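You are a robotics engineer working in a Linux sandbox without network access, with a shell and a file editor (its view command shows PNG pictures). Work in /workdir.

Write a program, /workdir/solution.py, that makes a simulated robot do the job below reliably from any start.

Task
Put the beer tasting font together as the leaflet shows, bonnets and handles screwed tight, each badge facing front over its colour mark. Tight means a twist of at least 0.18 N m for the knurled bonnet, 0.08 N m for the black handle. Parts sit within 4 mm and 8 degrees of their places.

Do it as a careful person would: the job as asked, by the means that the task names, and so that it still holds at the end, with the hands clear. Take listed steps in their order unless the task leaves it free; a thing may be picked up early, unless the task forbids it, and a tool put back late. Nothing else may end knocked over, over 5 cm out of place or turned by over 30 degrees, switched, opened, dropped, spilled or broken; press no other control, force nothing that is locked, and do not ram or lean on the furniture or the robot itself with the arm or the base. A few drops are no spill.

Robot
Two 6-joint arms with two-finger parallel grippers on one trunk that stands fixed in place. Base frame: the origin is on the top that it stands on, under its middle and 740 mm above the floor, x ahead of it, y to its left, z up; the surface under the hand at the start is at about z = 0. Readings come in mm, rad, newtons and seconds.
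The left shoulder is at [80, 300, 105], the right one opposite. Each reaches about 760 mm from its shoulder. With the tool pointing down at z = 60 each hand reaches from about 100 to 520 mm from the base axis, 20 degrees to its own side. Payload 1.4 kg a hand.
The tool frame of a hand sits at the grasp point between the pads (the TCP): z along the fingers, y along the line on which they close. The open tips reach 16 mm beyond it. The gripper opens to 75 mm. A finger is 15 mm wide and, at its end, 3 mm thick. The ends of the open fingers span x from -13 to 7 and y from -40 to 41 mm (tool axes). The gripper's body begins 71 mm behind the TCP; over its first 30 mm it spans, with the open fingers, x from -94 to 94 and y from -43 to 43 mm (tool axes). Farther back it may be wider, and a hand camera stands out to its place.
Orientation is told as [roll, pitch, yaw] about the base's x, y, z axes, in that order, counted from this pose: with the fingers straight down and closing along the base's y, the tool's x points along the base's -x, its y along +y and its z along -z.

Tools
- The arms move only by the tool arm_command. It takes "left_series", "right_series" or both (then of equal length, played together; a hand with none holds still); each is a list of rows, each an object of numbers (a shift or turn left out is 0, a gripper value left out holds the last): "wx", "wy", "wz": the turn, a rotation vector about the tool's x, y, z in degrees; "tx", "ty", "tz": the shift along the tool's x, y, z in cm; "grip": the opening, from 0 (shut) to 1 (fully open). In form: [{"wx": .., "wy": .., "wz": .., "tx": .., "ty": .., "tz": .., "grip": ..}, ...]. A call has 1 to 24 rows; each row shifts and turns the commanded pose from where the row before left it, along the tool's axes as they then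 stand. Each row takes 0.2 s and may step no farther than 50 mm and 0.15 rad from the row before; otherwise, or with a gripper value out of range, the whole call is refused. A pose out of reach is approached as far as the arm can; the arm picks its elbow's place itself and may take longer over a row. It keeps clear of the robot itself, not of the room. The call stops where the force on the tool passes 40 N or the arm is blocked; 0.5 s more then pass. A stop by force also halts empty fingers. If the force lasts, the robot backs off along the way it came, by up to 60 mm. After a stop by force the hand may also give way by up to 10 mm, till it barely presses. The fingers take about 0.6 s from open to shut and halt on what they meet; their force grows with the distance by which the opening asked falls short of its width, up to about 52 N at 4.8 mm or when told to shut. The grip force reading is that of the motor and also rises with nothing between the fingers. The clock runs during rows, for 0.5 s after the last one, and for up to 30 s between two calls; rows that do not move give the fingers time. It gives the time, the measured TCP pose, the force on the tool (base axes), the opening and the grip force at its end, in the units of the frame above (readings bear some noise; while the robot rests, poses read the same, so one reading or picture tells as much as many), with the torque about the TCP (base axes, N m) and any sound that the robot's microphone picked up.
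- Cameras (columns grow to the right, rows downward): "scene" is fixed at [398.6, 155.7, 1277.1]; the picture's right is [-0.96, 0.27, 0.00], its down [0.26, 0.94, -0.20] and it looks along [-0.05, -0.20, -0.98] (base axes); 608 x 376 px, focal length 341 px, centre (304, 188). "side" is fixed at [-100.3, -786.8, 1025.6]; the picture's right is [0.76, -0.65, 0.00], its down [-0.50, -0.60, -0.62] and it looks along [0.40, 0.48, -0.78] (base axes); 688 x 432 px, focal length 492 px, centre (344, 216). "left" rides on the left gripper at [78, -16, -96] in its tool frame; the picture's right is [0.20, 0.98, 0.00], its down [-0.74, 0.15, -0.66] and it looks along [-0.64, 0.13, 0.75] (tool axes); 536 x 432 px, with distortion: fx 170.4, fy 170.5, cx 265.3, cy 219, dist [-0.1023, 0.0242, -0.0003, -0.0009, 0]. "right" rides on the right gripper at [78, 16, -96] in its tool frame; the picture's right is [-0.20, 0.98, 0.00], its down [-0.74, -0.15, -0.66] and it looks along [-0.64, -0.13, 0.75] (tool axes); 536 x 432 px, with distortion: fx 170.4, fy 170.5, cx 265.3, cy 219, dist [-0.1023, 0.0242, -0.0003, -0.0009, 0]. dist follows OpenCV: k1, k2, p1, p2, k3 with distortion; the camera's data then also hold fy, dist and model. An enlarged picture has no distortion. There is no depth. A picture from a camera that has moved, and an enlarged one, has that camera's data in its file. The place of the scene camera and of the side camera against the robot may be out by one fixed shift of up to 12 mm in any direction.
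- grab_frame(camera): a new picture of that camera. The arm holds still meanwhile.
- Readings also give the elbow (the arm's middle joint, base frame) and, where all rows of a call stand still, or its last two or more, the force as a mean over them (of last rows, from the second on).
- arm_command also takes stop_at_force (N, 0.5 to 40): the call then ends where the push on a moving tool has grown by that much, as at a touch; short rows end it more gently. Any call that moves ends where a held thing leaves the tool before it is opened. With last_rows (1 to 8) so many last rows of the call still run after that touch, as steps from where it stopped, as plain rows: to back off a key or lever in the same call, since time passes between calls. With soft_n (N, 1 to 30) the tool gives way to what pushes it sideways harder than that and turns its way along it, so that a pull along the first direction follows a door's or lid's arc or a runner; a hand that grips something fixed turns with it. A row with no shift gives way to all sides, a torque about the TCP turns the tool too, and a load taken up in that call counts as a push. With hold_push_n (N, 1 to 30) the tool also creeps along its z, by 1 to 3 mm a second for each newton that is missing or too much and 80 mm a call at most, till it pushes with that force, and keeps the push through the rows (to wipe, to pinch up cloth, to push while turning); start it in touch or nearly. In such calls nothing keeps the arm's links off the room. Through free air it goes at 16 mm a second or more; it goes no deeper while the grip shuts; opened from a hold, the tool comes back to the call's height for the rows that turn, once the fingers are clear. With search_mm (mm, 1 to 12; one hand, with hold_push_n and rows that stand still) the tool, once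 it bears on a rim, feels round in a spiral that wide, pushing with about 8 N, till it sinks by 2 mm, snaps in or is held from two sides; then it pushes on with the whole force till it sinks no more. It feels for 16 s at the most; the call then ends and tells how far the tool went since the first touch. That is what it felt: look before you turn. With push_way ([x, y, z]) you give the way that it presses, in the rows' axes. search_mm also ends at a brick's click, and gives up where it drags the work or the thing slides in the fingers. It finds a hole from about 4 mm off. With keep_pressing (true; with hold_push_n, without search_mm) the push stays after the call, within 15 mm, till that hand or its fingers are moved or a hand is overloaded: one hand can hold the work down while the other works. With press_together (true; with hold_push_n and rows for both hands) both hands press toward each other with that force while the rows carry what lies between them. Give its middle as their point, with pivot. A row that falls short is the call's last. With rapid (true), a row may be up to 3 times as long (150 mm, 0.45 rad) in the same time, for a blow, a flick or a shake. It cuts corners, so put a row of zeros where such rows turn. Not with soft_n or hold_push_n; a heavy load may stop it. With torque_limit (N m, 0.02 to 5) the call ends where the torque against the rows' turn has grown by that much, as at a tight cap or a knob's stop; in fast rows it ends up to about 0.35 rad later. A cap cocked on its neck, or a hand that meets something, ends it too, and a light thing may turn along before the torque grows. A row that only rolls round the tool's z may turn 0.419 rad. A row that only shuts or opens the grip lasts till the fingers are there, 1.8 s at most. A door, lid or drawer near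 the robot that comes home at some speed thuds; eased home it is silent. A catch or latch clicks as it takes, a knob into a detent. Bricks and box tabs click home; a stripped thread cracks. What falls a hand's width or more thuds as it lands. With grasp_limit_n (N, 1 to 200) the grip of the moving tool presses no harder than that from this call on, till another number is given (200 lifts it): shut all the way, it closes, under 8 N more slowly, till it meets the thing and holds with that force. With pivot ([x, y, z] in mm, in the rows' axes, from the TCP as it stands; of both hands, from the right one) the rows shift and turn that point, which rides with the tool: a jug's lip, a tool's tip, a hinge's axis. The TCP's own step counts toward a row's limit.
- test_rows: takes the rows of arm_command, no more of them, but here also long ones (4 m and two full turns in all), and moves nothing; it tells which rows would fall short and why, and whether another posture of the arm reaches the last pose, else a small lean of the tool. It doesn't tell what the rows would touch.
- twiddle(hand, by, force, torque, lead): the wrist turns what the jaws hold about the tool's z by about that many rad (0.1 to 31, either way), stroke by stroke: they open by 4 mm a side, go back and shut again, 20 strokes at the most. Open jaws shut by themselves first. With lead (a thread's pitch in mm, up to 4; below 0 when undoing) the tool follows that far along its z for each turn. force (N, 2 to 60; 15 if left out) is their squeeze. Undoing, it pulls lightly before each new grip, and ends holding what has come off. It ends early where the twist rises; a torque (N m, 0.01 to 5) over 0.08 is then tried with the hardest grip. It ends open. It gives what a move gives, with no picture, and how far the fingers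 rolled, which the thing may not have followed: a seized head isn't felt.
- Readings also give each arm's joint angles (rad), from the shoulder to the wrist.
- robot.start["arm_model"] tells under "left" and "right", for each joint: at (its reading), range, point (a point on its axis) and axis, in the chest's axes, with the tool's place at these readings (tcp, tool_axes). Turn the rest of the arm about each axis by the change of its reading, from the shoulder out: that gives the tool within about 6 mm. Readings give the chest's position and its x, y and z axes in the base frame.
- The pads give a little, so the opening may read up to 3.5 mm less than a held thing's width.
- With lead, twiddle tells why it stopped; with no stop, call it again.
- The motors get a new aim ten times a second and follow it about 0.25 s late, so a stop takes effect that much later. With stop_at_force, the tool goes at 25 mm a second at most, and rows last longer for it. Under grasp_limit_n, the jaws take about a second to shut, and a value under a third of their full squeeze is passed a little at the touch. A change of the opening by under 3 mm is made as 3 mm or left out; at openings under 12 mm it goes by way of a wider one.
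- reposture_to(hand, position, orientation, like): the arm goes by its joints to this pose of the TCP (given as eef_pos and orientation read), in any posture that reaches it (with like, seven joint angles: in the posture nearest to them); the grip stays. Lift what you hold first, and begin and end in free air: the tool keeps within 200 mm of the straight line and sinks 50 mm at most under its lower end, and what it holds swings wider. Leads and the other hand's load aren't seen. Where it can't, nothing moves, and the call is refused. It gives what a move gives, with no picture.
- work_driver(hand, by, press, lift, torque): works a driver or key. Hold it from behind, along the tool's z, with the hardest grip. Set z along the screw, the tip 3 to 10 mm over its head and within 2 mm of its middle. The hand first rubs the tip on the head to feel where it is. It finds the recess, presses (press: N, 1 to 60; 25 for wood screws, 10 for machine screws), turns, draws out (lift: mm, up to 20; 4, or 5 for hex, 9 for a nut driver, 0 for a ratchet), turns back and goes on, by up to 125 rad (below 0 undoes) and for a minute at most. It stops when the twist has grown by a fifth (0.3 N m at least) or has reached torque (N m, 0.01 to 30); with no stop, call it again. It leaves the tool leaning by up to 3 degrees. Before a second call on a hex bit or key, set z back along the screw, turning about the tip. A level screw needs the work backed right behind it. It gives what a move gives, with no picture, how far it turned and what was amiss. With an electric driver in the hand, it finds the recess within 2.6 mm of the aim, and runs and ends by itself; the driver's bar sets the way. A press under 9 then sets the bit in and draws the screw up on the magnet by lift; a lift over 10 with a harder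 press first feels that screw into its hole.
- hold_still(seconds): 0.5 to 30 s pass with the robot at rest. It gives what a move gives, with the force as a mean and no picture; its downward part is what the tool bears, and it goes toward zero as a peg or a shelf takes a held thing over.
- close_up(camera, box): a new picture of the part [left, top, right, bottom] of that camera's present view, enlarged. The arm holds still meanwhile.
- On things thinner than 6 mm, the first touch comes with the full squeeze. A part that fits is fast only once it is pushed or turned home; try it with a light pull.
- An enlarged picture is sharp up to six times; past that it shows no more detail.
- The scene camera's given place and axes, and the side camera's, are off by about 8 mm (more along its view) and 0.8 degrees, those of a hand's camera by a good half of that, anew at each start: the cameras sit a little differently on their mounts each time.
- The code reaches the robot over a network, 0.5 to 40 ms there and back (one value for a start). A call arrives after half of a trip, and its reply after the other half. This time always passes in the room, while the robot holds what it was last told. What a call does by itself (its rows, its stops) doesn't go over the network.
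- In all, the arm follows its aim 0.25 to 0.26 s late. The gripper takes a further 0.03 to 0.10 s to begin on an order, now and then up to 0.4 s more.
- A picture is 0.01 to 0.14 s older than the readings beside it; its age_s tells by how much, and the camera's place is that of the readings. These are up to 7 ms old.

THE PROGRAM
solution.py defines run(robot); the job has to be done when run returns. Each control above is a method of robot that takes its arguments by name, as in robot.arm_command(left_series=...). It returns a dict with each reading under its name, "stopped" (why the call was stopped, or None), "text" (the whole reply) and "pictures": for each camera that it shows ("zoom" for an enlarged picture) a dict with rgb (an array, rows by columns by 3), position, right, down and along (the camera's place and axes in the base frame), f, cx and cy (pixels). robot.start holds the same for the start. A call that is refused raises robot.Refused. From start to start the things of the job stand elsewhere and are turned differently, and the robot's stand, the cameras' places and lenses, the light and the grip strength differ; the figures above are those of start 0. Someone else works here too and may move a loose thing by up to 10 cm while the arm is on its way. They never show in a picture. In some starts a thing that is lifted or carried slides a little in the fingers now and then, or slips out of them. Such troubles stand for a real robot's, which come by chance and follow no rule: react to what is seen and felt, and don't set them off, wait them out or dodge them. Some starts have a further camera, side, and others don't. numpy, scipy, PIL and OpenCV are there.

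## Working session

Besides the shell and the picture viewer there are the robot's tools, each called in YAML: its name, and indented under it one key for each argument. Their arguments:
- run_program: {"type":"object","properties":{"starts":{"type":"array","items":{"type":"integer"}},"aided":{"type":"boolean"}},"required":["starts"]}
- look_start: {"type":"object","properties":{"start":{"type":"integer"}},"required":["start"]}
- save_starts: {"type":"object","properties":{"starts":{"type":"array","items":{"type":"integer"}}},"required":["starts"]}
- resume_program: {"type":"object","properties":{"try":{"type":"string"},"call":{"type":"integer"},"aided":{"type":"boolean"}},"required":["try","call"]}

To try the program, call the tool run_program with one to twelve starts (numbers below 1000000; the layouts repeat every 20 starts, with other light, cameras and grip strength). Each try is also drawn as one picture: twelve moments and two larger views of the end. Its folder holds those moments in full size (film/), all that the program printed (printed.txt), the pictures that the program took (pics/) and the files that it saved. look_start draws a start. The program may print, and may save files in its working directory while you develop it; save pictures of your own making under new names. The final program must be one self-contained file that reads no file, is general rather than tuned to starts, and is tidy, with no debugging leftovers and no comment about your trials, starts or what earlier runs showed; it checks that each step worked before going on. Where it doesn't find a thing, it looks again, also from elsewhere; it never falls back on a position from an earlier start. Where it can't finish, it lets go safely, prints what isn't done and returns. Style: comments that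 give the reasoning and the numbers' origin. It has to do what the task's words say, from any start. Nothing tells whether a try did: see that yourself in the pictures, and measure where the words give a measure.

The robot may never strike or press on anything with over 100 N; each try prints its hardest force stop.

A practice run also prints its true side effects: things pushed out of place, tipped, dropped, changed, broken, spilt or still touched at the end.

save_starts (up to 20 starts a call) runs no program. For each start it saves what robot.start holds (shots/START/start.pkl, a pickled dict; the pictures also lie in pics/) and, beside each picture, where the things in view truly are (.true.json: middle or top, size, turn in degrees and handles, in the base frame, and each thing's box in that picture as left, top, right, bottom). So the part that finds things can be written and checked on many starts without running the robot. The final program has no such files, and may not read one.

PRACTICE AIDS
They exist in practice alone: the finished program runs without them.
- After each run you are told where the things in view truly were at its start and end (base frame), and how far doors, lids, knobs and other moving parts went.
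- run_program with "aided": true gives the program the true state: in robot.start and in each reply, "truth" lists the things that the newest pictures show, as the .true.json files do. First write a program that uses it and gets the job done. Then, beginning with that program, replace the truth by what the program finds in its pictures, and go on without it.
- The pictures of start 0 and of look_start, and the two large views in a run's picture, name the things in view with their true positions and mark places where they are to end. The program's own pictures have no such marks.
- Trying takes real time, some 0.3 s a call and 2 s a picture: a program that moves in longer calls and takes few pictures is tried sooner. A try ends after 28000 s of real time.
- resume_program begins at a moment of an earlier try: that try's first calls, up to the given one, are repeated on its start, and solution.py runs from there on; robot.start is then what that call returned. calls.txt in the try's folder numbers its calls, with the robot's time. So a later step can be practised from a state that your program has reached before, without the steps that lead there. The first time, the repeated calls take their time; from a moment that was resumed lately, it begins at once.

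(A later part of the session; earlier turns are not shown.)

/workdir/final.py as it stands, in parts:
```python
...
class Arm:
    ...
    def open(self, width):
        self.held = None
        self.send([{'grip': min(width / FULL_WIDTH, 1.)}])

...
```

```bash
cd /workdir; cat src/j_job.py; cat src/h_plan.py
```

```text
# ======================================================================== the job

# For each kind: the height of its foot when the job is done, when it is let go, and when it
# first meets something on the way down (mm over the table), measured on the assembled font.
HEIGHTS = {'pin': (172, 172, 198), 'washer': (198, 202, 238), 'bonnet': (191, 195, 238),
           'handle': (224.5, 227.5, 238), 'badge': (199, 199, 215)}
CRAMPED = .12       # an ease below which a part is better gripped anew


def relays(bench, part):
    """Stops at which a part may be put down to be gripped anew."""
    stops = [Stop(part, T @ turn(Z, spin), 16) for T in stored_places(bench, part)
             for spin in (0, math.pi)[:1 + (part.kind == 'badge')]]
    front, spots = apply(bench.font.T, (-240, -30, 0)), []
    others = [thing for thing in bench.obstacles() if thing is not part]
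    reached = lattice((120, 30), (420, 30), 0) + (290, -50, 15)
    for spot in sorted(reached, key=lambda point: math.dist(point, front)):
        if (len(spots) < 4 and all(math.dist(spot, other) > 110 for other in spots)
                and all(thing.distance(spot[None])[0] > part.radius + 15 for thing in others)):
            spots.append(spot)
    return stops + [Stop(part, T, 4) for spot in spots for T in resting_poses(bench, part, spot, 8)
                    if not (part.kind == 'pin' and T[2, 2] > .9)]


def next_carry(bench, goal):
    """The carry to the goal, or else the first of up to four that lead there. A cramped direct
    carry, with a poor view, gives way to two that are much easier."""
    part, grasps = goal.part, list_grasps(goal.part.kind)
    start, tight = (Stop(part, above_ground(bench, part), 16, slack=slack) for slack in (0, .35))
    direct = best_carry(bench, grasps, start, goal)
    if direct and direct.ease > CRAMPED:
        return direct
    stops = relays(bench, part)
    fitting = [grasp for grasp in grasps if any(goal.best(arm, grasp)[0] > 0 for arm in bench.arms.values())]
    lasts = {stop: best_carry(bench, fitting, stop, goal) for stop in stops}
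    for ways, start in ((grasps, start), (rough_grasps(part.kind), tight)):
        firsts = [carry for carry in (best_carry(bench, ways, start, stop) for stop in stops) if carry]
        twos = {carry: min(carry.merit, lasts[carry.end].merit) for carry in firsts if lasts[carry.end]}
        if direct:
            twos[direct] = direct.merit + CRAMPED
        if twos:
            return max(twos, key=twos.get)
        leading = [stop for stop in stops if lasts[stop]]
        for _ in range(2 if firsts else 0):
            holds = [(arm, grasp) for arm in bench.arms.values() for grasp in ways
                     if any(stop.best(arm, grasp.square)[0] > 0 for stop in leading)]
            leading = [stop for stop in stops if any(stop.best(*hold)[0] > 0 for hold in holds)]
            if any(carry.end in leading for carry in firsts):
                return max((carry for carry in firsts if carry.end in leading), key=lambda carry: carry.merit)
    raise Stuck(f'no arm can bring the {part.name} to its place')


def confirm(bench, arm, part, T, doubt, least=.35):
    """Looks whether a part is near T, from where the arm is and then from two other sides."""
    for turned_by in (None, -.5, .5):
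        bench.put(part, T, doubt)
        if turned_by is not None:
            arm = go_and_see(bench, part.centre(), 220 if part.radius > 100 else 150, 45 * DEG, turned_by, arm)
        if arm and look_at_part(arm, part, least, wary=True):
            part.kind in PATCHES or truth('tray', 'grid')
            LOG('confirm', part.name, untwist(inv(T) @ part.T) * ([1] * 3 + [1 / DEG] * 3))
            return
    raise Lost(f'the {part.name} is not where it was put')


def sits(part, T, within=3.):
    """Whether the part is so near T; 4 mm are allowed."""
    middle = np.linalg.norm(part.centre() - apply(T, part.middle))
    return middle < within and min(apart(part.T, T @ S)[1] for S in symmetries(part.kind)) < 10 * DEG


def deliver(carry):
    """Picks the part up and places it. If it will not go in, it is put back where it was."""
    pick(carry)
    for _ in range(3):
        try:
            return place(carry)
        except Failed as failure:
            LOG('TROUBLE', failure)
            if not carry.arm.held:
                raise
            print(f'Trying again, as {failure}.')
    place(Carry(carry.arm, carry.grasp, carry.start, carry.start), insist=False)
    raise Lost(f'the {carry.start.part.name} does not go in')


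def set_down(arm):
    """Lowers what the hand holds onto a free place, or else where it came from, and lets go."""
    part = arm.held
    tools = (stop.T @ S @ inv(arm.grip) for stop in relays(arm.bench, part) for S in symmetries(part.kind))
    T = next((T for T in tools if arm.ease([T, shift(z=30) @ T], arm.held_width, part) > 0),
             arm.taken_from @ inv(arm.grip))
    arm.travel(shift(z=30) @ T)
    arm.glide(T, step=5)
    let_go(arm, part, min(arm.held_width + 20, FULL_WIDTH))


def bring(bench, goal, done):
    """Carries a part to the goal, come what may, till done(arm) says that it sits there. Tray and
    grid need no carrying from 70 mm off, as done pushes them home."""
    part, trouble, arm = goal.part, 'it does not sit right', None
    for _ in range(12):
        try:
            lost = part not in bench.things
            if lost and not find_on_font(bench, part, goal.T):
                hunt(bench, part)
            lost and LOG('found', part.name, part.centre(), part.T[:3, 2])
            near = 6 * lost if part.kind in PATCHES else 70
            if math.dist(part.centre(), apply(goal.T, part.middle)) < near and done(None):
                return
            carry = next_carry(bench, goal)
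            arm = carry.arm
            LOG('carry', part.name, carry.arm.hand, 'final' if carry.end is goal else carry.end.T[:3, 3], round(carry.ease, 2), untwist(carry.grasp.G).round(1), carry.grasp.cost)
            deliver(carry)
            if carry.end is not goal:
                confirm(bench, arm, part, carry.end_T, resting_doubt(part, carry.end_T, 4))
            elif done(arm):
                return
        except Failed as failure:
            LOG('TROUBLE', failure)
            if str(failure) == str(trouble) and isinstance(failure, Stuck):
                raise
            print(f'Trying again, as {failure}.')
            trouble = failure
            if arm and arm.held:
                set_down(arm)
            if isinstance(failure, (Lost, Stuck)):
                bench.forget(part)
    raise Failed(f'the {part.name} is not in its place: {trouble}')


def riding_side(arm, part, ways, marks=()):
    """Which of the ways to lie (poses by their names) fits the tray or the grid best, seen from
    the front; and that fit's score. marks are further edges to go by."""
    bench, pictures = arm.bench, arm.pictures((part.centre(), 155))
    arm.sight(bench.font, pictures)
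    views, doubt = [(p, part.solids + list(marks)) for p in pictures], spread(1.5, 1.5, .4, .004, .001, .008)
    fits = {side: search(views, T, doubt, bench.blockers(part)) for side, T in ways.items()}
    # A grid that truly rides fits better by 0.08 or more, and the fits scatter by about 0.02.
    # The tray's fits differ less, and a needless push does it no harm.
    side = max(fits, key=lambda side: fits[side].score + .035 * (side is None and part.kind == 'grid'))
    bench.note(arm.hand, part, pictures, fits[side])
    LOG('riding', side, np.array([f.score for f in fits.values()]), untwist(inv(ways[None]) @ fits[side].T))
    truth('tray', 'grid')
    bench.put(part, fits[side].T)
    return side, fits[side].score


def fit_tray(bench):
    """The hand would hit the spouts over the tray's place. So the tray is set down with only its
    back 12 mm between the rails, and pushed in from there. The rails leave 2 mm at each end, less
    than is known of how it sits in the hand: one end goes down first, well inside, and is slid
    against its rail."""
    tray, = bench.all('tray')
    outside, home = (bench.font.T @ flat(x, 0, math.pi / 2, PLATE_TOP) for x in (-148, TRAY_X))

    def one_end_first(s):
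        def tipped(aside, angle, z=0.):
            return outside @ shift(s * (aside - 134.5), 0, z) @ turn(Y, -s * angle) @ shift(s * 134.5)

        return Stop(tray, tipped(14, 4 * DEG), 10, then=[tipped(-8, 4 * DEG), tipped(-7, 0, -3), tipped(-2, 0, -3)])

    def done(arm):
        expected = home @ shift(y=apply(inv(home), tray.centre())[1])
        for _ in range(8):
            bench.put(tray, expected)
            arm = go_and_see(bench, tray.centre(), 220, 40 * DEG, 0., arm) or arm
            # An end that rides on its rail is 9 mm up and 2 mm or more too far out.
            ways = {s or None: expected @ shift(4 * s, 0, 4.5 * abs(s)) @ turn(Y, -s * .034) for s in (0, -1, 1)}
            side, score = riding_side(arm, tray, ways)
            if score < .42:
                confirm(bench, arm, tray, tray.T, spread(5, 6, 2, .015, .015, .04))
            offs = apply(inv(home) @ tray.T, [(-134, 0, 0), (134, 0, 0)]) - [(-134, 0, 0), (134, 0, 0)]
            along, out = offs[:, 0].mean(), np.abs(offs[:, 1]).max()
            LOG('tray', round(along, 1), round(out, 1))
            if out > 65 or abs(along) > 60:
                break
            if abs(along) > 6.5 or side and (out < 3 or expected is home):
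                if not push_end(bench, tray, np.sign(along)):
                    break
                expected = home @ shift(y=offs[:, 1].mean())
            elif out > 3:
                push_home(bench, tray, PLATE_TOP + 9)
                expected = home
            else:
                return True
        return False

    bring(bench, first_goal(bench, {one_end_first(s): 0 for s in (1, -1)}), done)
    bench.put(tray, home @ shift(np.clip(apply(inv(home), tray.centre())[0], -2, 2)))


def fit_grid(bench):
    """To pass under the spouts, the grid is held leaning by 45 degrees. Its front edge is set on
    the tray's rim; let go, it tips down, and its chamfered feet centre it. The rim then lies in
    the notch between edge and feet, which takes it from 4.5 mm in front to 2 mm behind."""
    tray, grid = bench.all('tray') + bench.all('grid')
    hinge = shift(TRAY_X - 27.8, apply(inv(bench.font.T), tray.centre())[1], PLATE_TOP + 22.2)
    leaning, home = (bench.font.T @ shift(x) @ hinge @ turn(Y, -lean) @ flat(27.8, 0, math.pi / 2, -6.2)
                     for x, lean in ((-1.5, 45 * DEG), (0, 0)))

    # It may ride 6 mm up with its feet on the tray's rim: at the back (0), at the left (1) or
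    # right end (-1), or at a back corner (2, -2). Its bright front edge and its back edge tell most.
    ways = {None: home, 0: home @ shift(0, -4, 3) @ turn(X, -.115)}
    for s in (-1, 1):
        ways[s] = home @ shift(z=3) @ turn(Y, -s * .023)
        ways[2 * s] = ways[s] @ shift(y=-4) @ turn(Z, -s * .03)
    marks = [Line((-134, 27.8, 6.2), (134, 27.8, 6.2), -Z, BRIGHT, 4.),
             Line((-134, -27.8, 13.8), (134, -27.8, 13.8), Z, ANY, 3.)]

    def done(arm):
        # It is where it was just put, or else where it has been found.
        found = inv(home) @ grid.T
        expected, pushed = home if arm else home @ flat(*found[:2, 3], math.atan(found[1, 0] / found[0, 0])), False
        for _ in range(8):
            arm = go_and_see(bench, apply(home, grid.middle), 220, 40 * DEG, 0., arm)
            # Its many parallel edges fit by 0.4 even where it lies quite askew.
            confirm(bench, arm, grid, expected, spread(5, 3, 2, .05, .01, .02), least=.5)
            expected = home
            if not sits(grid, home, 80):
                break
            along = apply(inv(home), grid.centre())[0]
            if abs(along) > 3.5:
                side = np.sign(along)
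            else:
                side, _ = riding_side(push_home(bench, grid, PLATE_TOP + 22), grid, ways, marks)
            if side is None:
                return True
            pushed = abs(along) > 3.5 or side and not pushed
            # A part that lies beside the font can leave no room at the grid's end.
            if not (pushed and push_end(bench, grid, np.sign(side)) or drag_forward(bench, grid)):
                break
        return False

    bring(bench, Stop(grid, leaning, 10, leaning[:3, 2]), done)


def fit_one(bench, goal):
    """Brings a small part to its tap or socket, and screws it down if it has a thread."""
    part = goal.part
    final, let_go_at, _ = HEIGHTS[part.kind]
    seat = shift(z=final - let_go_at) @ goal.T
    rests = goal.T if part.kind in THREADS else seat

    def done(arm):
        if arm:
            confirm(bench, arm, part, rests, spread(.8, .8, 2.5, .02, .02, .02))
        if not sits(part, rests) and not sits(part, seat):
            return False
        bench.put(part, rests)
        if part.kind in THREADS:
            screw(bench, part, seat)
        return True

    bring(bench, goal, done)


def fit_three(bench, kind):
    """Puts a part of this kind on each tap, or each badge in its socket; the easiest first.
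    One that gives trouble is tried again after the others, when there is more room."""
    _, let_go_at, met_at = HEIGHTS[kind]
    waiting, put_off = [part for part in bench.all(kind) if part not in bench.fitted], []
    while waiting or put_off:
        taken = [y for part, y in bench.fitted.items() if part.kind == kind]
        goals = {Stop(part, bench.font.T @ shift(TAP_X * (kind != 'badge'), y, let_go_at), met_at - let_go_at): y
                 for part in waiting or put_off for y, colour in zip((TAP_PITCH, 0, -TAP_PITCH), bench.marks)
                 if y not in taken and part.colour in (None, colour)}
        goal = best_order(bench, list(goals))[1] if kind == 'badge' else first_goal(bench, goals)
        (waiting or put_off).remove(goal.part)
        try:
            fit_one(bench, goal)
            bench.fitted[goal.part] = goals[goal]
        except Stuck:
            if not waiting:
                raise
            put_off.append(goal.part)
        checkpoint(bench)


def first_goal(bench, goals):
    """Of the goals (with their y) on the leftmost place that can be served without regripping,
    the one whose part is the easiest to bring."""
    def merit(goal):
        part = goal.part
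        carry = part in bench.things and best_carry(bench, list_grasps(part.kind), Stop(part, part.T, 16), goal)
        return carry.merit if carry else 0.

    for y in sorted(set(goals.values()), reverse=True):
        merits = {goal: merit(goal) for goal in goals if goals[goal] == y}
        if max(merits.values()) > 0:
            return max(merits, key=merits.get)
    return max(goals, key=goals.get)


def best_order(bench, goals):
    """Badges are in each other's way, on the board and on the font. Returns the greatest product
    of eases that any order gives, and its first goal. Regripping needs a slot that is free."""
    options = [] if goals else [(1., None)]
    for goal in goals:
        part, stands = goal.part, goal.part.T
        carry = best_carry(bench, list_grasps('badge'), Stop(part, stands, 16), Stop(part, goal.T, goal.entry))
        part.T = goal.T
        later = best_order(bench, [other for other in goals if other is not goal])[0]
        part.T = stands
        options.append((later * max(carry.merit if carry else 0, CRAMPED / 2 if len(goals) < 3 else .0001), goal))
    return max(options, key=lambda option: option[0])


def get_ready(bench):
    survey(bench)
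    bench.marks = read_marks(bench)
    for thing in bench.boards + bench.all('tray') + bench.all('grid'):
        if thing not in bench.things:
            seek(bench, thing)
    check_boards(bench)
    LOG(bench.marks, 'font', bench.font.T[:2, 3])


STEPS = [('finding the parts', get_ready), ('the tray', fit_tray), ('the grid', fit_grid)]
STEPS += [(f'the {kind}s', functools.partial(fit_three, kind=kind)) for kind in HEIGHTS]


def run(robot):
    rest(Bench(robot))


def rest(bench):
    steps = STEPS[getattr(bench, 'stage', 0):]
    try:
        while steps:
            steps[0][1](bench)
            steps.pop(0)
            bench.stage = len(STEPS) - len(steps); checkpoint(bench)
        print('The font is put together.')
    except Exception as failure:
        LOG(traceback.format_exc()); checkpoint(bench)
        # Whatever has gone wrong, the hands still have to let go and get clear.
        print(f'Stopped, as {failure}. Not done:', ', '.join(name for name, _ in steps))
    try:
        for arm in bench.arms.values():
            if arm.held:
                set_down(arm)
        bench.clear_for()
    except (Failed, bench.robot.Refused) as failure:
        print(f'The hands are not parked, as {failure}.')


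# ======================================================================== choosing grasps

class Grasp:
    """The tool's pose G in a part's axes, the width held there, the opening to come with,
    the squeeze (N), and what speaks against it. Fingers that come askew turn the part as they
    shut, and then hold it as in the grasp square."""

    def __init__(self, G, width, opening, force, cost, square=None):
        self.G, self.width, self.opening, self.force, self.cost = G, width, opening, force, cost
        self.square = square or self


def cornered(point, heading, tilt):
    """The tilted tool with the lowest corner of its fingertips at the point."""
    return pointing(point, heading, tilt) @ shift(*-PAD_CORNER)


# Round parts are held from the side, since the wrist cannot point straight down as high up as
# the taps. Opening, squeeze, and ways to hold: the tilts (degrees from the axis; below 0 with the
# hand upside down), the height of the fingertips' corner, how far it reaches past the axis, the
# width there, and the cost. The later ways serve for parts that lie on the table.
ROUND = {'pin': (30, 20, [((35, 45, 55), 40, 1.5, 7.8, 0), ((60, 70), 42, -1, 7.8, .5),
                          ((80, 90, 105), 42, 3, 7.8, .5), ((-70, -90, -110), 48, 2, 7.8, 1)]),
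         'washer': (38, 15, [((35, 45, 55), -1.5, .5, 20.9, 0), ((25, 35, 40), .9, .5, 20.9, .5)]),
         'bonnet': (50, 25, [((30, 37, 45, 55), 3, 2, 31.2, 0), ((60, 75, 90), 1.5, 5, 31.2, .5)]),
         'handle': (44, 25, [((45, 52, 60), 50, 7, 26.3, 0), ((60, 66, 72), 52, 5, 26.3, .3),
                             ((80, 90, 105), 56, 8, 26.5, .5), ((70, 90, 105, 120), 32, 7, 23.2, .7),
                             ((-70, -90, -110, -125), 52, 7, 24.3, 1)])}


# Further ways that only serve to get a part out of a tight spot. For rods: the height, how far
# the fingertips reach past the axis (a groove leaves little room), and the width.
ROUGH = {'washer': [((1, 12, 22), .9, 6, 20.9, 1)], 'bonnet': [((1, 15), 5, 6, 31.2, 1), ((105, 120), 1.5, 8, 31.2, 1)],
         'handle': [((1, 15, 30), 58, 6, 26.3, 1)]}
DISC = shift(z=47)      # the middle of a badge
RODS = {'pin': ((20, 4, 13.4), (45, 2.5, 7.8)), 'handle': ((61, 7, 26), (62, .5, 26), (34, 5, 21.5))}


def round_grasps(kind, ways):
    opening, force, _ = ROUND[kind]
    return [Grasp(shift(z=height) @ turn(X, math.pi * (tilt < 0)) @ cornered((past, 0, 0), 0, abs(tilt) * DEG),
                  width, opening, force, cost) for tilts, height, past, width, cost in ways for tilt in tilts]


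def rough_grasps(kind):
    """More ways to hold a part; those across a rod also askew, with the jaws opened wider."""
    if kind == 'badge':
        # Lying on either face, by the rim. Leaning to the wings' side, the hand can stand it up.
        return list_grasps(kind) + [
            Grasp(DISC @ turn(Y, face * 90 * DEG) @ pointing((0, 0, -2), heading * DEG, tilt * DEG)
                  @ shift(6 if tilt < 0 else -7, 0, -16), 58, 72, 40, 1)
            for face in (1, -1) for heading in range(0, 360, 15) for tilt in (-35, -28, -20, 1, 25)]
    ways = [((side * tilt,), height, past - 13 * max(math.cos(tilt * DEG), 0), width, 1 + (past < 1))
            for height, past, width in RODS.get(kind, ()) for tilt in (42, 55, 72, 90, 108, 128) for side in (1, -1)]
    across_rod = round_grasps(kind, ways) if ways else []
    askew = [Grasp(g.G @ turn(Z, skew), g.width, g.opening + 25 * abs(skew), g.force, g.cost + 2 * abs(skew), g)
             for g in across_rod for skew in (-.8, -.4, .4, .8)]
    return list_grasps(kind) + (round_grasps(kind, ROUGH[kind]) if kind in ROUGH else []) + across_rod + askew


@functools.lru_cache(maxsize=None)
def list_grasps(kind):
    if kind in ROUND:
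        return round_grasps(kind, ROUND[kind][2])
    if kind == 'badge':
        # By the rim and slanted, so that the camera passes between the handles, which leaves
        # only some 10 degrees of choice; or by the faces.
        rims = [Grasp(DISC @ turn(X, roll * DEG) @ pointing((0, 0, 0), 0, tilt * DEG) @ shift(-2, 0, -9.5),
                      58, 70, 30, 0) for roll in range(-55, 56, 5) for tilt in range(0, 56, 5)]
        return rims + [Grasp(DISC @ pointing((0, 0, 0), way * 90 * DEG, tilt * DEG) @ shift(z=-6), 8, 32, 30, .1)
                       for way in (1, -1) for tilt in (1, 10, 25, 40, 50)]
    if kind == 'tray':
        return [Grasp(cornered((x, way * 26.7, 8), 0, tilt * DEG), 2, 26, 50, x / 100)
                for way in (1, -1) for x in (0, 9, 18) for tilt in (5, 12, 16, 20, 27, 35)]
    return [Grasp(cornered((x, 0, 6.5), 0, tilt * DEG), 55.6, 68, 60, abs(x) / 300)
            for x, tilt in ((20, 0), (17, 5), (-47, 20), (49, 20), (-30, 35), (-38, 28), (0, 10))]


def symmetries(kind):
    """The turns about its own z that leave a part as it was."""
    count = 24 if kind in ROUND else 1 if kind == 'badge' else 2
    return [turn(Z, 2 * math.pi * k / count) for k in range(count)]


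def way_off(part, T, tool):
    """The shift, as steep as the jaws allow, that takes open fingers off a part at T."""
    outline, way = part_outline(part), unit(Z - tool[2, 1] * tool[:3, 1])
    depth = ((apply(T, outline[:, :3]) - apply(tool, PAD_CORNER)) @ way + outline[:, 3]).max()
    return shift(*way * max(depth + 10, 25))


class Stop:
    """A pose T in which a part is picked up or put down. It comes and goes along the direction
    way, and is free of what holds it from the distance entry on. Once down, it is led through
    the poses then before it is let go. slack is as in Arm.ease."""

    def __init__(self, part, T, entry=0., way=Z, then=(), slack=0.):
        self.part, self.T, self.entry, self.way, self.then, self.slack = part, T, entry, way, then, slack
        self.known = {}

    def best(self, arm, grasp):
        """The ease of the grasp here, and the part's pose among its likes that gives it."""
        if (arm, grasp) not in self.known:
            options = [(-1., self.T)]
            for T in (self.T @ S for S in symmetries(self.part.kind)):
                tool = T @ grasp.G
                if tool[2, 2] < .4 and joint_room(solve_joints(arm.hand, tool)) > -.1:
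                    lift = shift(*self.way * (self.entry + 6))
                    poses = [tool, way_off(self.part, T, tool) @ tool, lift @ tool]
                    ease = arm.ease(poses, grasp.opening, self.part, slack=self.slack)
                    if ease > 0:
                        # A clear view counts much, a straight wrist a little.
                        view = arm.in_view(self.part, T, poses[1]) * arm.in_view(self.part, lift @ T, poses[2])
                        ease *= .1 + .9 * view
                        ease *= 1 - .05 * np.abs(arm.posture.joints(tool)[4:]).sum()
                    options.append((ease, T))
            self.known[arm, grasp] = max(options, key=lambda option: option[0])
        return self.known[arm, grasp]


class Carry:
    """One way to take a part from one stop to another."""

    def __init__(self, arm, grasp, start, end):
        self.arm, self.grasp, self.start, self.end = arm, grasp, start, end
        self.ease, self.start_T = start.best(arm, grasp)
        if self.ease > 0:
            other, self.end_T = end.best(arm, grasp.square)
            self.ease = min(self.ease, other)
        self.merit = self.ease / (1 + 4 * grasp.cost)

    def tool(self, height):
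        """The tool's pose that has the held part so high over its place."""
        return shift(*self.end.way * height) @ self.end_T @ inv(self.arm.grip)

    def height(self):
        return (self.end.part.T[:3, 3] - self.end_T[:3, 3]) @ self.end.way


def best_carry(bench, grasps, start, end):
    carries = (Carry(arm, grasp, start, end) for arm in bench.arms.values() for grasp in grasps)
    return max((carry for carry in carries if carry.ease > 0), key=lambda carry: carry.merit, default=None)
```

```bash
cd /workdir; cat src/i_skills.py
```

```text
# ======================================================================== picking and placing

def look_at_part(arm, part, least=.35, wary=False):
    unsure = math.sqrt(np.trace(arm.expect(part)[1][:3, :3]))
    pictures = arm.pictures((part.centre(), max(part.radius, 25) + 2 * unsure + 8))
    if part.kind in PATCHES or part.centre()[2] > 12:
        sight_marks(arm, part.centre(), pictures)
    seen = arm.sight(part, pictures, least, wary)
    if seen and part.kind == 'grid' and part.centre()[2] < 12:
        # Its long edges still fit after someone has moved it along its length.
        by = GRID_SLOTS.far_off(pictures, part.T, arm.bench.blockers(part))
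        if by:
            LOG('far off', by)
            arm.bench.put(part, part.T @ shift(by), part.doubt + spread(5, 2, .3, .002, .002, .02))
            return arm.sight(part, pictures, least)
    return seen


def raised(arm, T, width, ignore, most):
    """T, raised by as much of most as the arm can do in comfort."""
    for lift in np.linspace(most, 0, 4):
        if lift == 0 or arm.ease([shift(z=lift) @ T], width, ignore) > .1:
            return shift(z=lift) @ T


def reach_for(arm, part, grasp, least=.35):
    """Brings the open fingers round a part, looking anew from afar, from near and from there:
    someone may move it at the last moment."""
    def tool():
        return part.T @ grasp.G

    def look(wary=False):
        if least:
            part.doubt = part.doubt + resting_doubt(part, part.T, 3) / 4
        if not look_at_part(arm, part, least, wary) and arm.in_view(part, part.T, arm.tool()) > .5:
            raise Lost(f'the {part.name} is not where it was')

    def check_room():
        if arm.ease([shift(z=3) @ tool(), off @ tool()], grasp.opening, part) < -.6:
            raise Failed(f'the {part.name} cannot be taken this way')

    arm.bench.clear_for(arm)
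    off = way_off(part, part.T, tool())
    arm.travel(raised(arm, off @ tool(), grasp.opening, part, 60), grasp.opening)
    look()
    check_room()
    arm.nudge(off @ tool(), step=25)
    look()
    if part.kind not in PATCHES:
        # From over its middle, neither end of a long part is well in view.
        backs = [shift(*back * unit(tool()[:3, 0] * [1, 1, 0]) + 25 * Z) @ off @ tool() for back in (90, 70, 50, 30, 0)]
        for T in [T for T in backs if arm.ease([T], grasp.opening, part) > 0][:1]:
            arm.glide(T, step=25)
            look(wary=True)
            check_room()
            arm.nudge(off @ tool(), step=25)
    arm.settle(off @ tool(), 2.5)
    arm.nudge(tool(), step=10)
    look_at_part(arm, part, least)
    arm.settle(tool(), .8, tries=4)


def let_go(arm, part, opening):
    arm.open(opening)
    arm.nudge(way_off(part, part.T, arm.tool()) @ arm.tool(), learn=0, step=10)


def grip_doubt(part, grip, slide, swing):
    """The pads fix a part but for sliding and swinging between them; a disc held by its rim,
    or a handle by its round head, can also roll."""
    rolls = swing if part.kind in ('badge', 'handle') else 0
    carried = adjoint(inv(grip) @ shift(z=8))
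    return carried @ spread(slide, .3, slide, max(rolls, .008), swing, max(rolls, .015)) @ carried.T


def respin(part, T):
    """Describes a part by T, another of the poses in which it looks the same."""
    carried = adjoint(inv(T) @ part.T)
    part.T, part.doubt = T, carried @ part.doubt @ carried.T


def pick(carry):
    arm, grasp, part = carry.arm, carry.grasp, carry.start.part
    respin(part, carry.start_T)
    reach_for(arm, part, grasp)
    arm.close(grasp.force)
    if not arm.feels(grasp.width):
        let_go(arm, part, grasp.opening)
        raise Lost(f'the fingers missed the {part.name}')
    # Shutting has centred the part between the pads and squared it with them.
    arm.grip = twist(untwist(inv(arm.tool()) @ part.T @ grasp.G) * [1, 0, 1, 0, 1, 0]) @ inv(grasp.square.G)
    arm.held, arm.held_width, arm.taken_from, part.board = part, grasp.width, part.T, None
    part.doubt = grip_doubt(part, arm.grip, 1.5, .04)
    arm.follow([shift(z=carry.start.entry + 10) @ arm.command], step=8)
    arm.glide(raised(arm, arm.tool(), grasp.width, part, 60), step=25)
    look_in_hand(arm, arm.pictures((part.centre(), part.radius + 15), wide=part.kind not in PATCHES))


def look_in_hand(arm, pictures):
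    """Finds how the part sits in the fingers. It may have slid at any time, and the long parts
    always swing a little. But the more poses are tried, the likelier one fits by chance against
    a busy background: so a slide has to find a tenth more of the edges, a big one a third more."""
    part, known, options = arm.held, arm.held.doubt, []
    for slide, swing, share in ((.3, .006, 0), (1.5, .04, .1), (4, .15, .3))[part.kind not in PATCHES:]:
        part.doubt = known + grip_doubt(part, arm.grip, slide, swing)
        fit = arm.match(part, pictures)
        options.append((fit.merit - share * (fit.hits + 22), part.doubt))
    LOG('in hand', np.array([o[0] for o in options]))
    part.doubt = max(options, key=lambda option: option[0])[1]
    if not arm.sight(part, pictures, .35 if part.kind in PATCHES else .55):
        part.doubt = known + grip_doubt(part, arm.grip, 1.5, .04)


def place(carry, insist=True):
    """Brings the held part to its stop, lowers it till it sits, and lets go. If it does not
    go in, it is lifted again; or, without insist, let go where it stands."""
    arm, stop, part = carry.arm, carry.end, carry.end.part
    long, spot = part.kind not in PATCHES, carry.end_T[:3, 3] + stop.way * stop.entry
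    arm.travel(carry.tool(46 + stop.entry) if long
               else raised(arm, carry.tool(stop.entry + 6), arm.held_width, part, 24))
    for gap in (7, 4):
        pictures = arm.pictures((spot, 150 if long else 65))
        sight_marks(arm, spot, pictures)
        look_in_hand(arm, pictures)
        arm.nudge(carry.tool(stop.entry + gap))
        arm.settle(carry.tool(stop.entry + gap), .7, arm.grip[:3, 3], tries=5)
        LOG('over', part.T[:3, 3] - carry.end_T[:3, 3])
    if insist and np.linalg.norm(arm.miss(carry.tool(stop.entry + 4), arm.grip[:3, 3])) > 4:
        raise Failed(f'the {part.name} cannot be brought over its place')
    if not lower(carry) and insist and not long:
        arm.nudge(carry.tool(stop.entry + 6), learn=0)
        raise Failed(f'the {part.name} does not go in')
    for T in stop.then:
        arm.nudge(T @ inv(stop.T) @ carry.tool(0), learn=0, step=5)
        LOG('then', untwist(inv(T) @ part.T @ inv(carry.end_T) @ stop.T), arm.value('force'))
    let_go(arm, part, carry.grasp.opening)


# Where a hole is felt for: mm along the camera's line of sight, which is the less sure, and across.
FEELING = ((0, 0), (-2, 0), (2, 0), (-3.5, 0), (3.5, 0), (0, 1.5), (0, -1.5), (-2.5, 2.5), (2.5, 2.5),
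           (2.5, -2.5), (-2.5, -2.5), (-5, 0), (5, 0))


def lower(carry):
    """Lowers the held part in steps of 6 mm, so that it presses with 6 N at most on a rim that
    it meets. There it is rubbed about, and then dabbed about, till it sinks on. A thread stops
    the part that it takes; a part that has missed it sinks 5 mm deeper, and is lifted again.
    Returns whether the part sits."""
    arm, part, way = carry.arm, carry.end.part, carry.end.way
    sideways = unit(np.cross(way, part.centre() - apply(arm.tool(), arm.mount[:3, 3])))
    threaded = part.kind in THREADS and carry.end_T[2, 3] > TAP_TOP - 10
    for dab, aside in itertools.product((False, True), np.array(FEELING) @ [np.cross(sideways, way), sideways]):
        if dab or carry.height() < 0:
            above = shift(*aside) @ carry.tool(max(carry.height(), 1) + 5)
            arm.nudge(above, learn=.3, step=4)
            arm.settle(above, 1, arm.grip[:3, 3], tries=2)
        before = math.inf
        while carry.height() < before - 1 and (threaded or carry.height() > 1.5):
            before = carry.height()
            height = max(before - 6, -7 if threaded else -3)
            arm.nudge(shift(*aside) @ carry.tool(height), learn=.5, step=4, pressing=way)
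            LOG('down', np.round(aside, 1), part.T[:3, 3] - carry.end_T[:3, 3], arm.value('force'))
        if carry.height() < 3 and not (threaded and carry.height() < -2.7):
            return True
        if part.kind not in PATCHES:
            break
        LOG('dab' if dab else 'rub', round(carry.height(), 1))
    return False


def poke(bench, part, paths, leading=False):
    """Leads the shut fingertips along the easiest of some paths (each with what speaks against
    it) in the font's axes, coming and going from above. The path is that of their foremost edge
    if leading, else that of their lowest. Each point comes with a shift by which the aim lies
    beyond it: the soft arm presses with 1 N per mm. Returns the arm, or None if there is no room."""
    def tips(path, heading, tilt):
        points = [np.add(path[0][0], (-15, 0, 40)), np.add(path[0][0], (0, 0, 12)),
                  *(point for point, _ in path), np.add(path[-1][0], (-15, 0, 30))]
        ahead = leading * (13 * math.cos(tilt) * math.cos(heading) + 3.4 * abs(math.sin(heading)))
        return [bench.font.T @ cornered(point - ahead * X, heading, tilt) for point in points]

    ways = itertools.product(bench.arms.values(), paths, np.arange(-60, 61, 15) * DEG, np.arange(38, 57, 3) * DEG)
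    options = [(arm.ease(tips(path, heading, tilt), 0, part, *bench.all('tray')) - .1 * abs(heading),
                cost, arm, path, heading, tilt) for arm, (path, cost), heading, tilt in ways]
    options = [option for option in options if option[0] > -.25]
    if not options:
        return None
    arm, path, heading, tilt = max(options, key=lambda option: option[0] - option[1])[2:]
    LOG('poke', arm.hand, heading, tilt)
    far, near, *touches, last = tips(path, heading, tilt)
    bench.clear_for(arm)
    arm.travel(far, 0)
    arm.sight(bench.font, arm.pictures((part.centre(), 150)))
    arm.nudge(near)
    arm.settle(near, 1.2, tries=2)
    for T, (_, beyond) in zip(touches, path):
        aim = shift(*bench.font.T[:3, :3] @ beyond) @ T
        arm.nudge(aim, learn=.5 * (not any(beyond[:2])), step=4, pressing=unit(beyond))
        LOG('touch', arm.miss(T), arm.value('force'))
    arm.nudge(last, learn=0, step=12)
    return arm


def push_home(bench, part, z):
    """Pushes the tray, or the grid on it, by the middle of its front till it is at the fence."""
    front, home = min(apply(inv(bench.font.T), part.centre())[0], TRAY_X - 4) - 28, FENCE_X - 55.5
    path = [((x, 0, z), (beyond, 0, 0)) for x, beyond in ((front - 8, 0), (home, 8), (home - 14, 0))]
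    arm = poke(bench, part, [(path, 0)], leading=True)
    if arm is None:
        raise Failed(f'no finger reaches the {part.name}')
    return arm


def drag_forward(bench, grid):
    """Drags a grid that rides on the tray's rim forward, and to and fro about its middle.
    It is best pressed toward the end that is higher."""
    T = inv(bench.font.T) @ grid.T
    x, y, z = apply(T, (0, 0, grid.height))
    way = [((x - 14, y, z), -9)] + [((x - 23, aside, z), -9) for aside in (0, 5, -5, 0)] + [((x - 23, 0, z + 10), 0)]
    return poke(bench, grid, [([(point + aside * Y, beyond * Z) for point, beyond in way], T[1, 2] * aside / 4)
                              for aside in (0, -47, 47)])


def push_end(bench, part, side):
    """Pushes the tray or the grid by its left (1) or right (-1) end to the middle; if that end
    rides on a rail or on the tray's rim, it drops in. Its place lengthwise is the least sure, so
    the fingers come down well beyond the end if there is room."""
    tray, = bench.all('tray')
    x, y, _ = apply(inv(bench.font.T), part.centre())
    # The shut fingertips are 7 mm thick. At the grid's height they also meet the tray's end.
    out, flush = side * y + 138.5, 138.5 + (part is not tray) * side * apply(inv(bench.font.T), tray.centre())[1]
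    push = (flush, 3 - (part is tray))
    ways = [([(max(out, flush) + spare, 0), push, push, (flush + 8, 0)], cost)
            for spare, cost in ((30, 0), (15, .3), (7, .6))]
    return poke(bench, part, [([((x - 12, side * y, PLATE_TOP + 17), -side * beyond * Y) for y, beyond in way], cost)
                              for way, cost in ways])


# ======================================================================== screwing

# How far the part sinks in its three turns (mm), and the twist at which turning stops (N m).
# The twists are well over the 0.18 and 0.08 asked for, as the wrist reads them only to 0.1.
THREADS = {'bonnet': (4., .32), 'handle': (3., .22)}
STROKE_STEP = 8 * DEG


def best_stroke(bench, part):
    """The arm, the grasp and the headings, falling, for the longest free stroke round a part."""
    options, headings = [], np.arange(16, -17, -1) * STROKE_STEP
    for arm, grasp in itertools.product(bench.arms.values(), list_grasps(part.kind)):
        if grasp.cost < .4:
            tools = [flat(*part.T[:2, 3], heading, part.T[2, 3]) @ grasp.G for heading in headings]
            eases = [arm.ease([T, shift(z=-4) @ T], grasp.opening, part) for T in tools]
            for first, T in enumerate(tools):
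                if eases[first] > 0 and arm.ease([way_off(part, part.T, T) @ T], grasp.opening, part) > 0:
                    for last in range(first + 3, min(first + 13, len(tools))):
                        ease = min(eases[first:last + 1])
                        if ease > 0:
                            merit = (last - first) * math.sqrt(ease) / (1 + grasp.cost)
                            options.append((merit, arm, grasp, headings[first:last + 1]))
    if not options:
        raise Failed(f'no arm can turn the {part.name}')
    return max(options, key=lambda option: option[0])[1:]


def screw(bench, part, seat):
    """Screws a part that rests on its thread down to seat, stroke by stroke, till two strokes
    running are stopped by the twist."""
    drop, torque = THREADS[part.kind]
    arm, grasp, headings = best_stroke(bench, part)
    LOG('stroke', arm.hand, headings[[0, -1]] / DEG, lean_of(grasp.G @ FINGERS_DOWN) / DEG)
    turned, stops = 0., 0

    def rest(heading):
        return flat(*seat[:2, 3], heading, seat[2, 3] + drop * max(1 - turned / (6 * math.pi), 0))

    bench.put(part, rest(headings[0]), spread(.3, .3, 1.5, .005, .005, .001))
    reach_for(arm, part, grasp, least=0)
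    try:
        while stops < 2 and turned < 10 * math.pi:
            arm.close(38)
            if not arm.feels(grasp.width):
                raise Lost(f'the {part.name} is not on its tap')
            before = arm.tool()
            # A push of some newtons, from aiming 2 mm low, starts the thread.
            way = [shift(z=-2) @ rest(h) @ grasp.G for h in headings[1:]]
            free = arm.nudge(*way, learn=0, step=49, torque_limit=torque)
            stroke = yaw_of(before @ inv(arm.tool()))
            turned, stops = turned + stroke, 0 if free else stops + 1
            LOG('turn', round(stroke / DEG), round(turned / DEG), free, arm.value('wrist_torque'), arm.value('force'), arm.miss(rest(headings[0] - stroke) @ grasp.G))
            arm.open(grasp.opening)
            part.T = rest(headings[0])
            if stops < 2:
                back = [h for h in headings[::-1] if h > headings[0] - stroke + STROKE_STEP / 2] or headings[:1]
                arm.nudge(*[rest(h) @ grasp.G for h in back], learn=.3, step=49)
                arm.settle(part.T @ grasp.G, 2, tries=2)
    finally:
        let_go(arm, part, grasp.opening)
    LOG('screwed', stops, round(turned / DEG))
    if stops < 2:
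        raise Failed(f'the {part.name} does not get tight')
```

View /workdir/runs/052_start153/film.png

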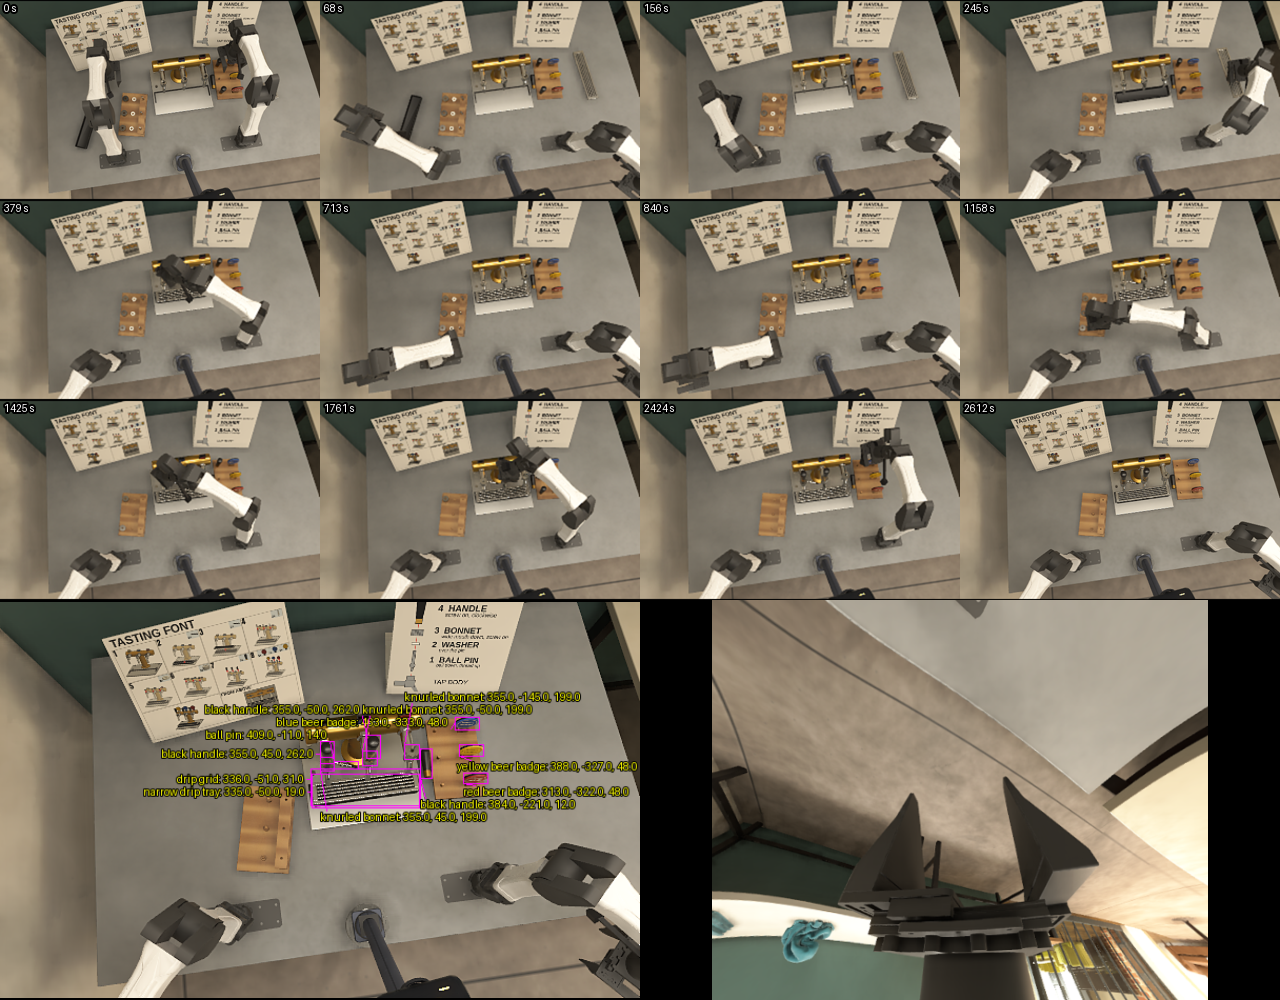

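View /workdir/runs/052_start156/film.png

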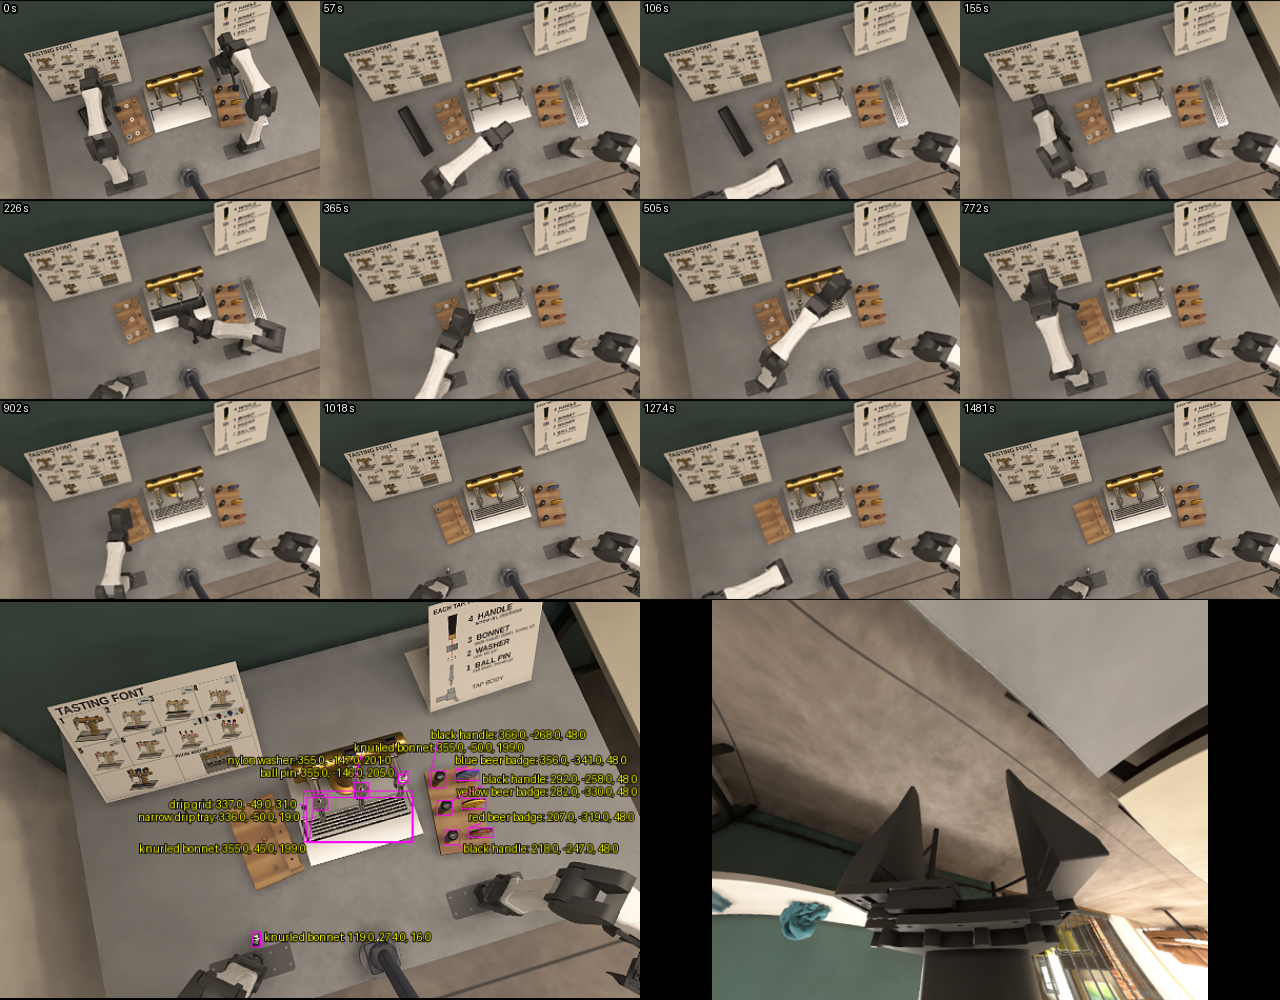

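```bash
cd /workdir; d=runs/052_start153; head -3 $d/calls.txt | cut -c1-200; grep -n "grasp_limit\|thud\|click\|sound" $d/calls.txt | cut -c1-170 | sed -n 1,24p; ls $d/pics/*.png | wc -l; ls $d/pics | sed -n 100,110p; cat src/g_hunt.py | sed -n 1,292p | grep -n "def find_on_font" -A28
```

```text
1 5.3 s arm_command
2 6.7 s arm_command
3 12.0 s arm_command
397
1006_zoom.png
1008_right.json
1008_right.png
1009_zoom.json
1009_zoom.png
100_right.json
100_right.png
1012_right.json
1012_right.png
1013_zoom.json
1013_zoom.png
175:def find_on_font(bench, part, T):
176-    """Looks whether a small part that was lost over its place T has got there, or sticks there
177-    askew. One view cannot tell a lean from a shift, so two are fitted together."""
178-    if part.kind not in PATCHES or part.T[2, 3] < 150 or math.dist(part.T[:2, 3], T[:2, 3]) > 25:
179-        return False
180-    centre, views = apply(T, part.middle), []
181-    for turned_by in (-.7, .7):
182-        arm = go_and_see(bench, centre, 150, 55 * DEG, turned_by)
183-        pictures = arm and arm.pictures((centre, part.radius + 35))
184-        if arm and arm.sight(bench.font, pictures):
185-            views.append((pictures[1], part.solids))
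186-    fit = search(views, T, spread(2, 2, 6, .1, .1, .05), bench.blockers(part), budget=15000, keep=8)
187-    bench.note('left', part, [p for p, _ in views], fit)
188-    if min(fit.score, fit.all_round) > .42:
189-        bench.put(part, fit.T, spread(1, 1, 1, .03, .03, .03))
190-    return part in bench.things
191-
192-
193-def hunt(bench, part):
194-    """Finds a lost part: round where it was, where the fixed cameras see something odd that
195-    has changed, and at last by sweeping the table and the corners under the font."""
196-    if part.board:
197-        visit(bench, part.board)
198-    last, part.board = part.centre() * [1, 1, 0] + BOARD_TOP * Z, None
199-    if ground(bench, last) + part.height > part.centre()[2]:
200-        part.doubt = resting_doubt(part, part.T, 3)
201-        arm = go_and_see(bench, part.centre(), 120 + part.radius, 35 * DEG)
202-        if arm and look_at_part(arm, part, .5, wary=True):
203-            return
```

```bash
cd /workdir; python - <<'E'
import glob,cv2,numpy as np,re
d='runs/052_start153'
T={int(l.split()[0]):l.split()[1] for l in open(d+'/calls.txt')}
fs=sorted(glob.glob(d+'/pics/*_zoom.png'),key=lambda f:int(f.split('/')[-1].split('_')[0]))
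fs=[f for f in fs if 300<float(T.get(int(f.split('/')[-1].split('_')[0]),0))<1050]
print(len(fs))
ims=[]
for f in fs:
    n=int(f.split('/')[-1].split('_')[0]);im=cv2.resize(cv2.imread(f),(160,130));cv2.putText(im,f'{n} {T[n]}',(2,12),0,.42,(0,255,255),1);ims.append(im)
while len(ims)%10: ims.append(ims[0]*0)
cv2.imwrite('/tmp/s.jpg',np.vstack([np.hstack(ims[i:i+10]) for i in range(0,len(ims),10)]))
E
```

```text
63
```

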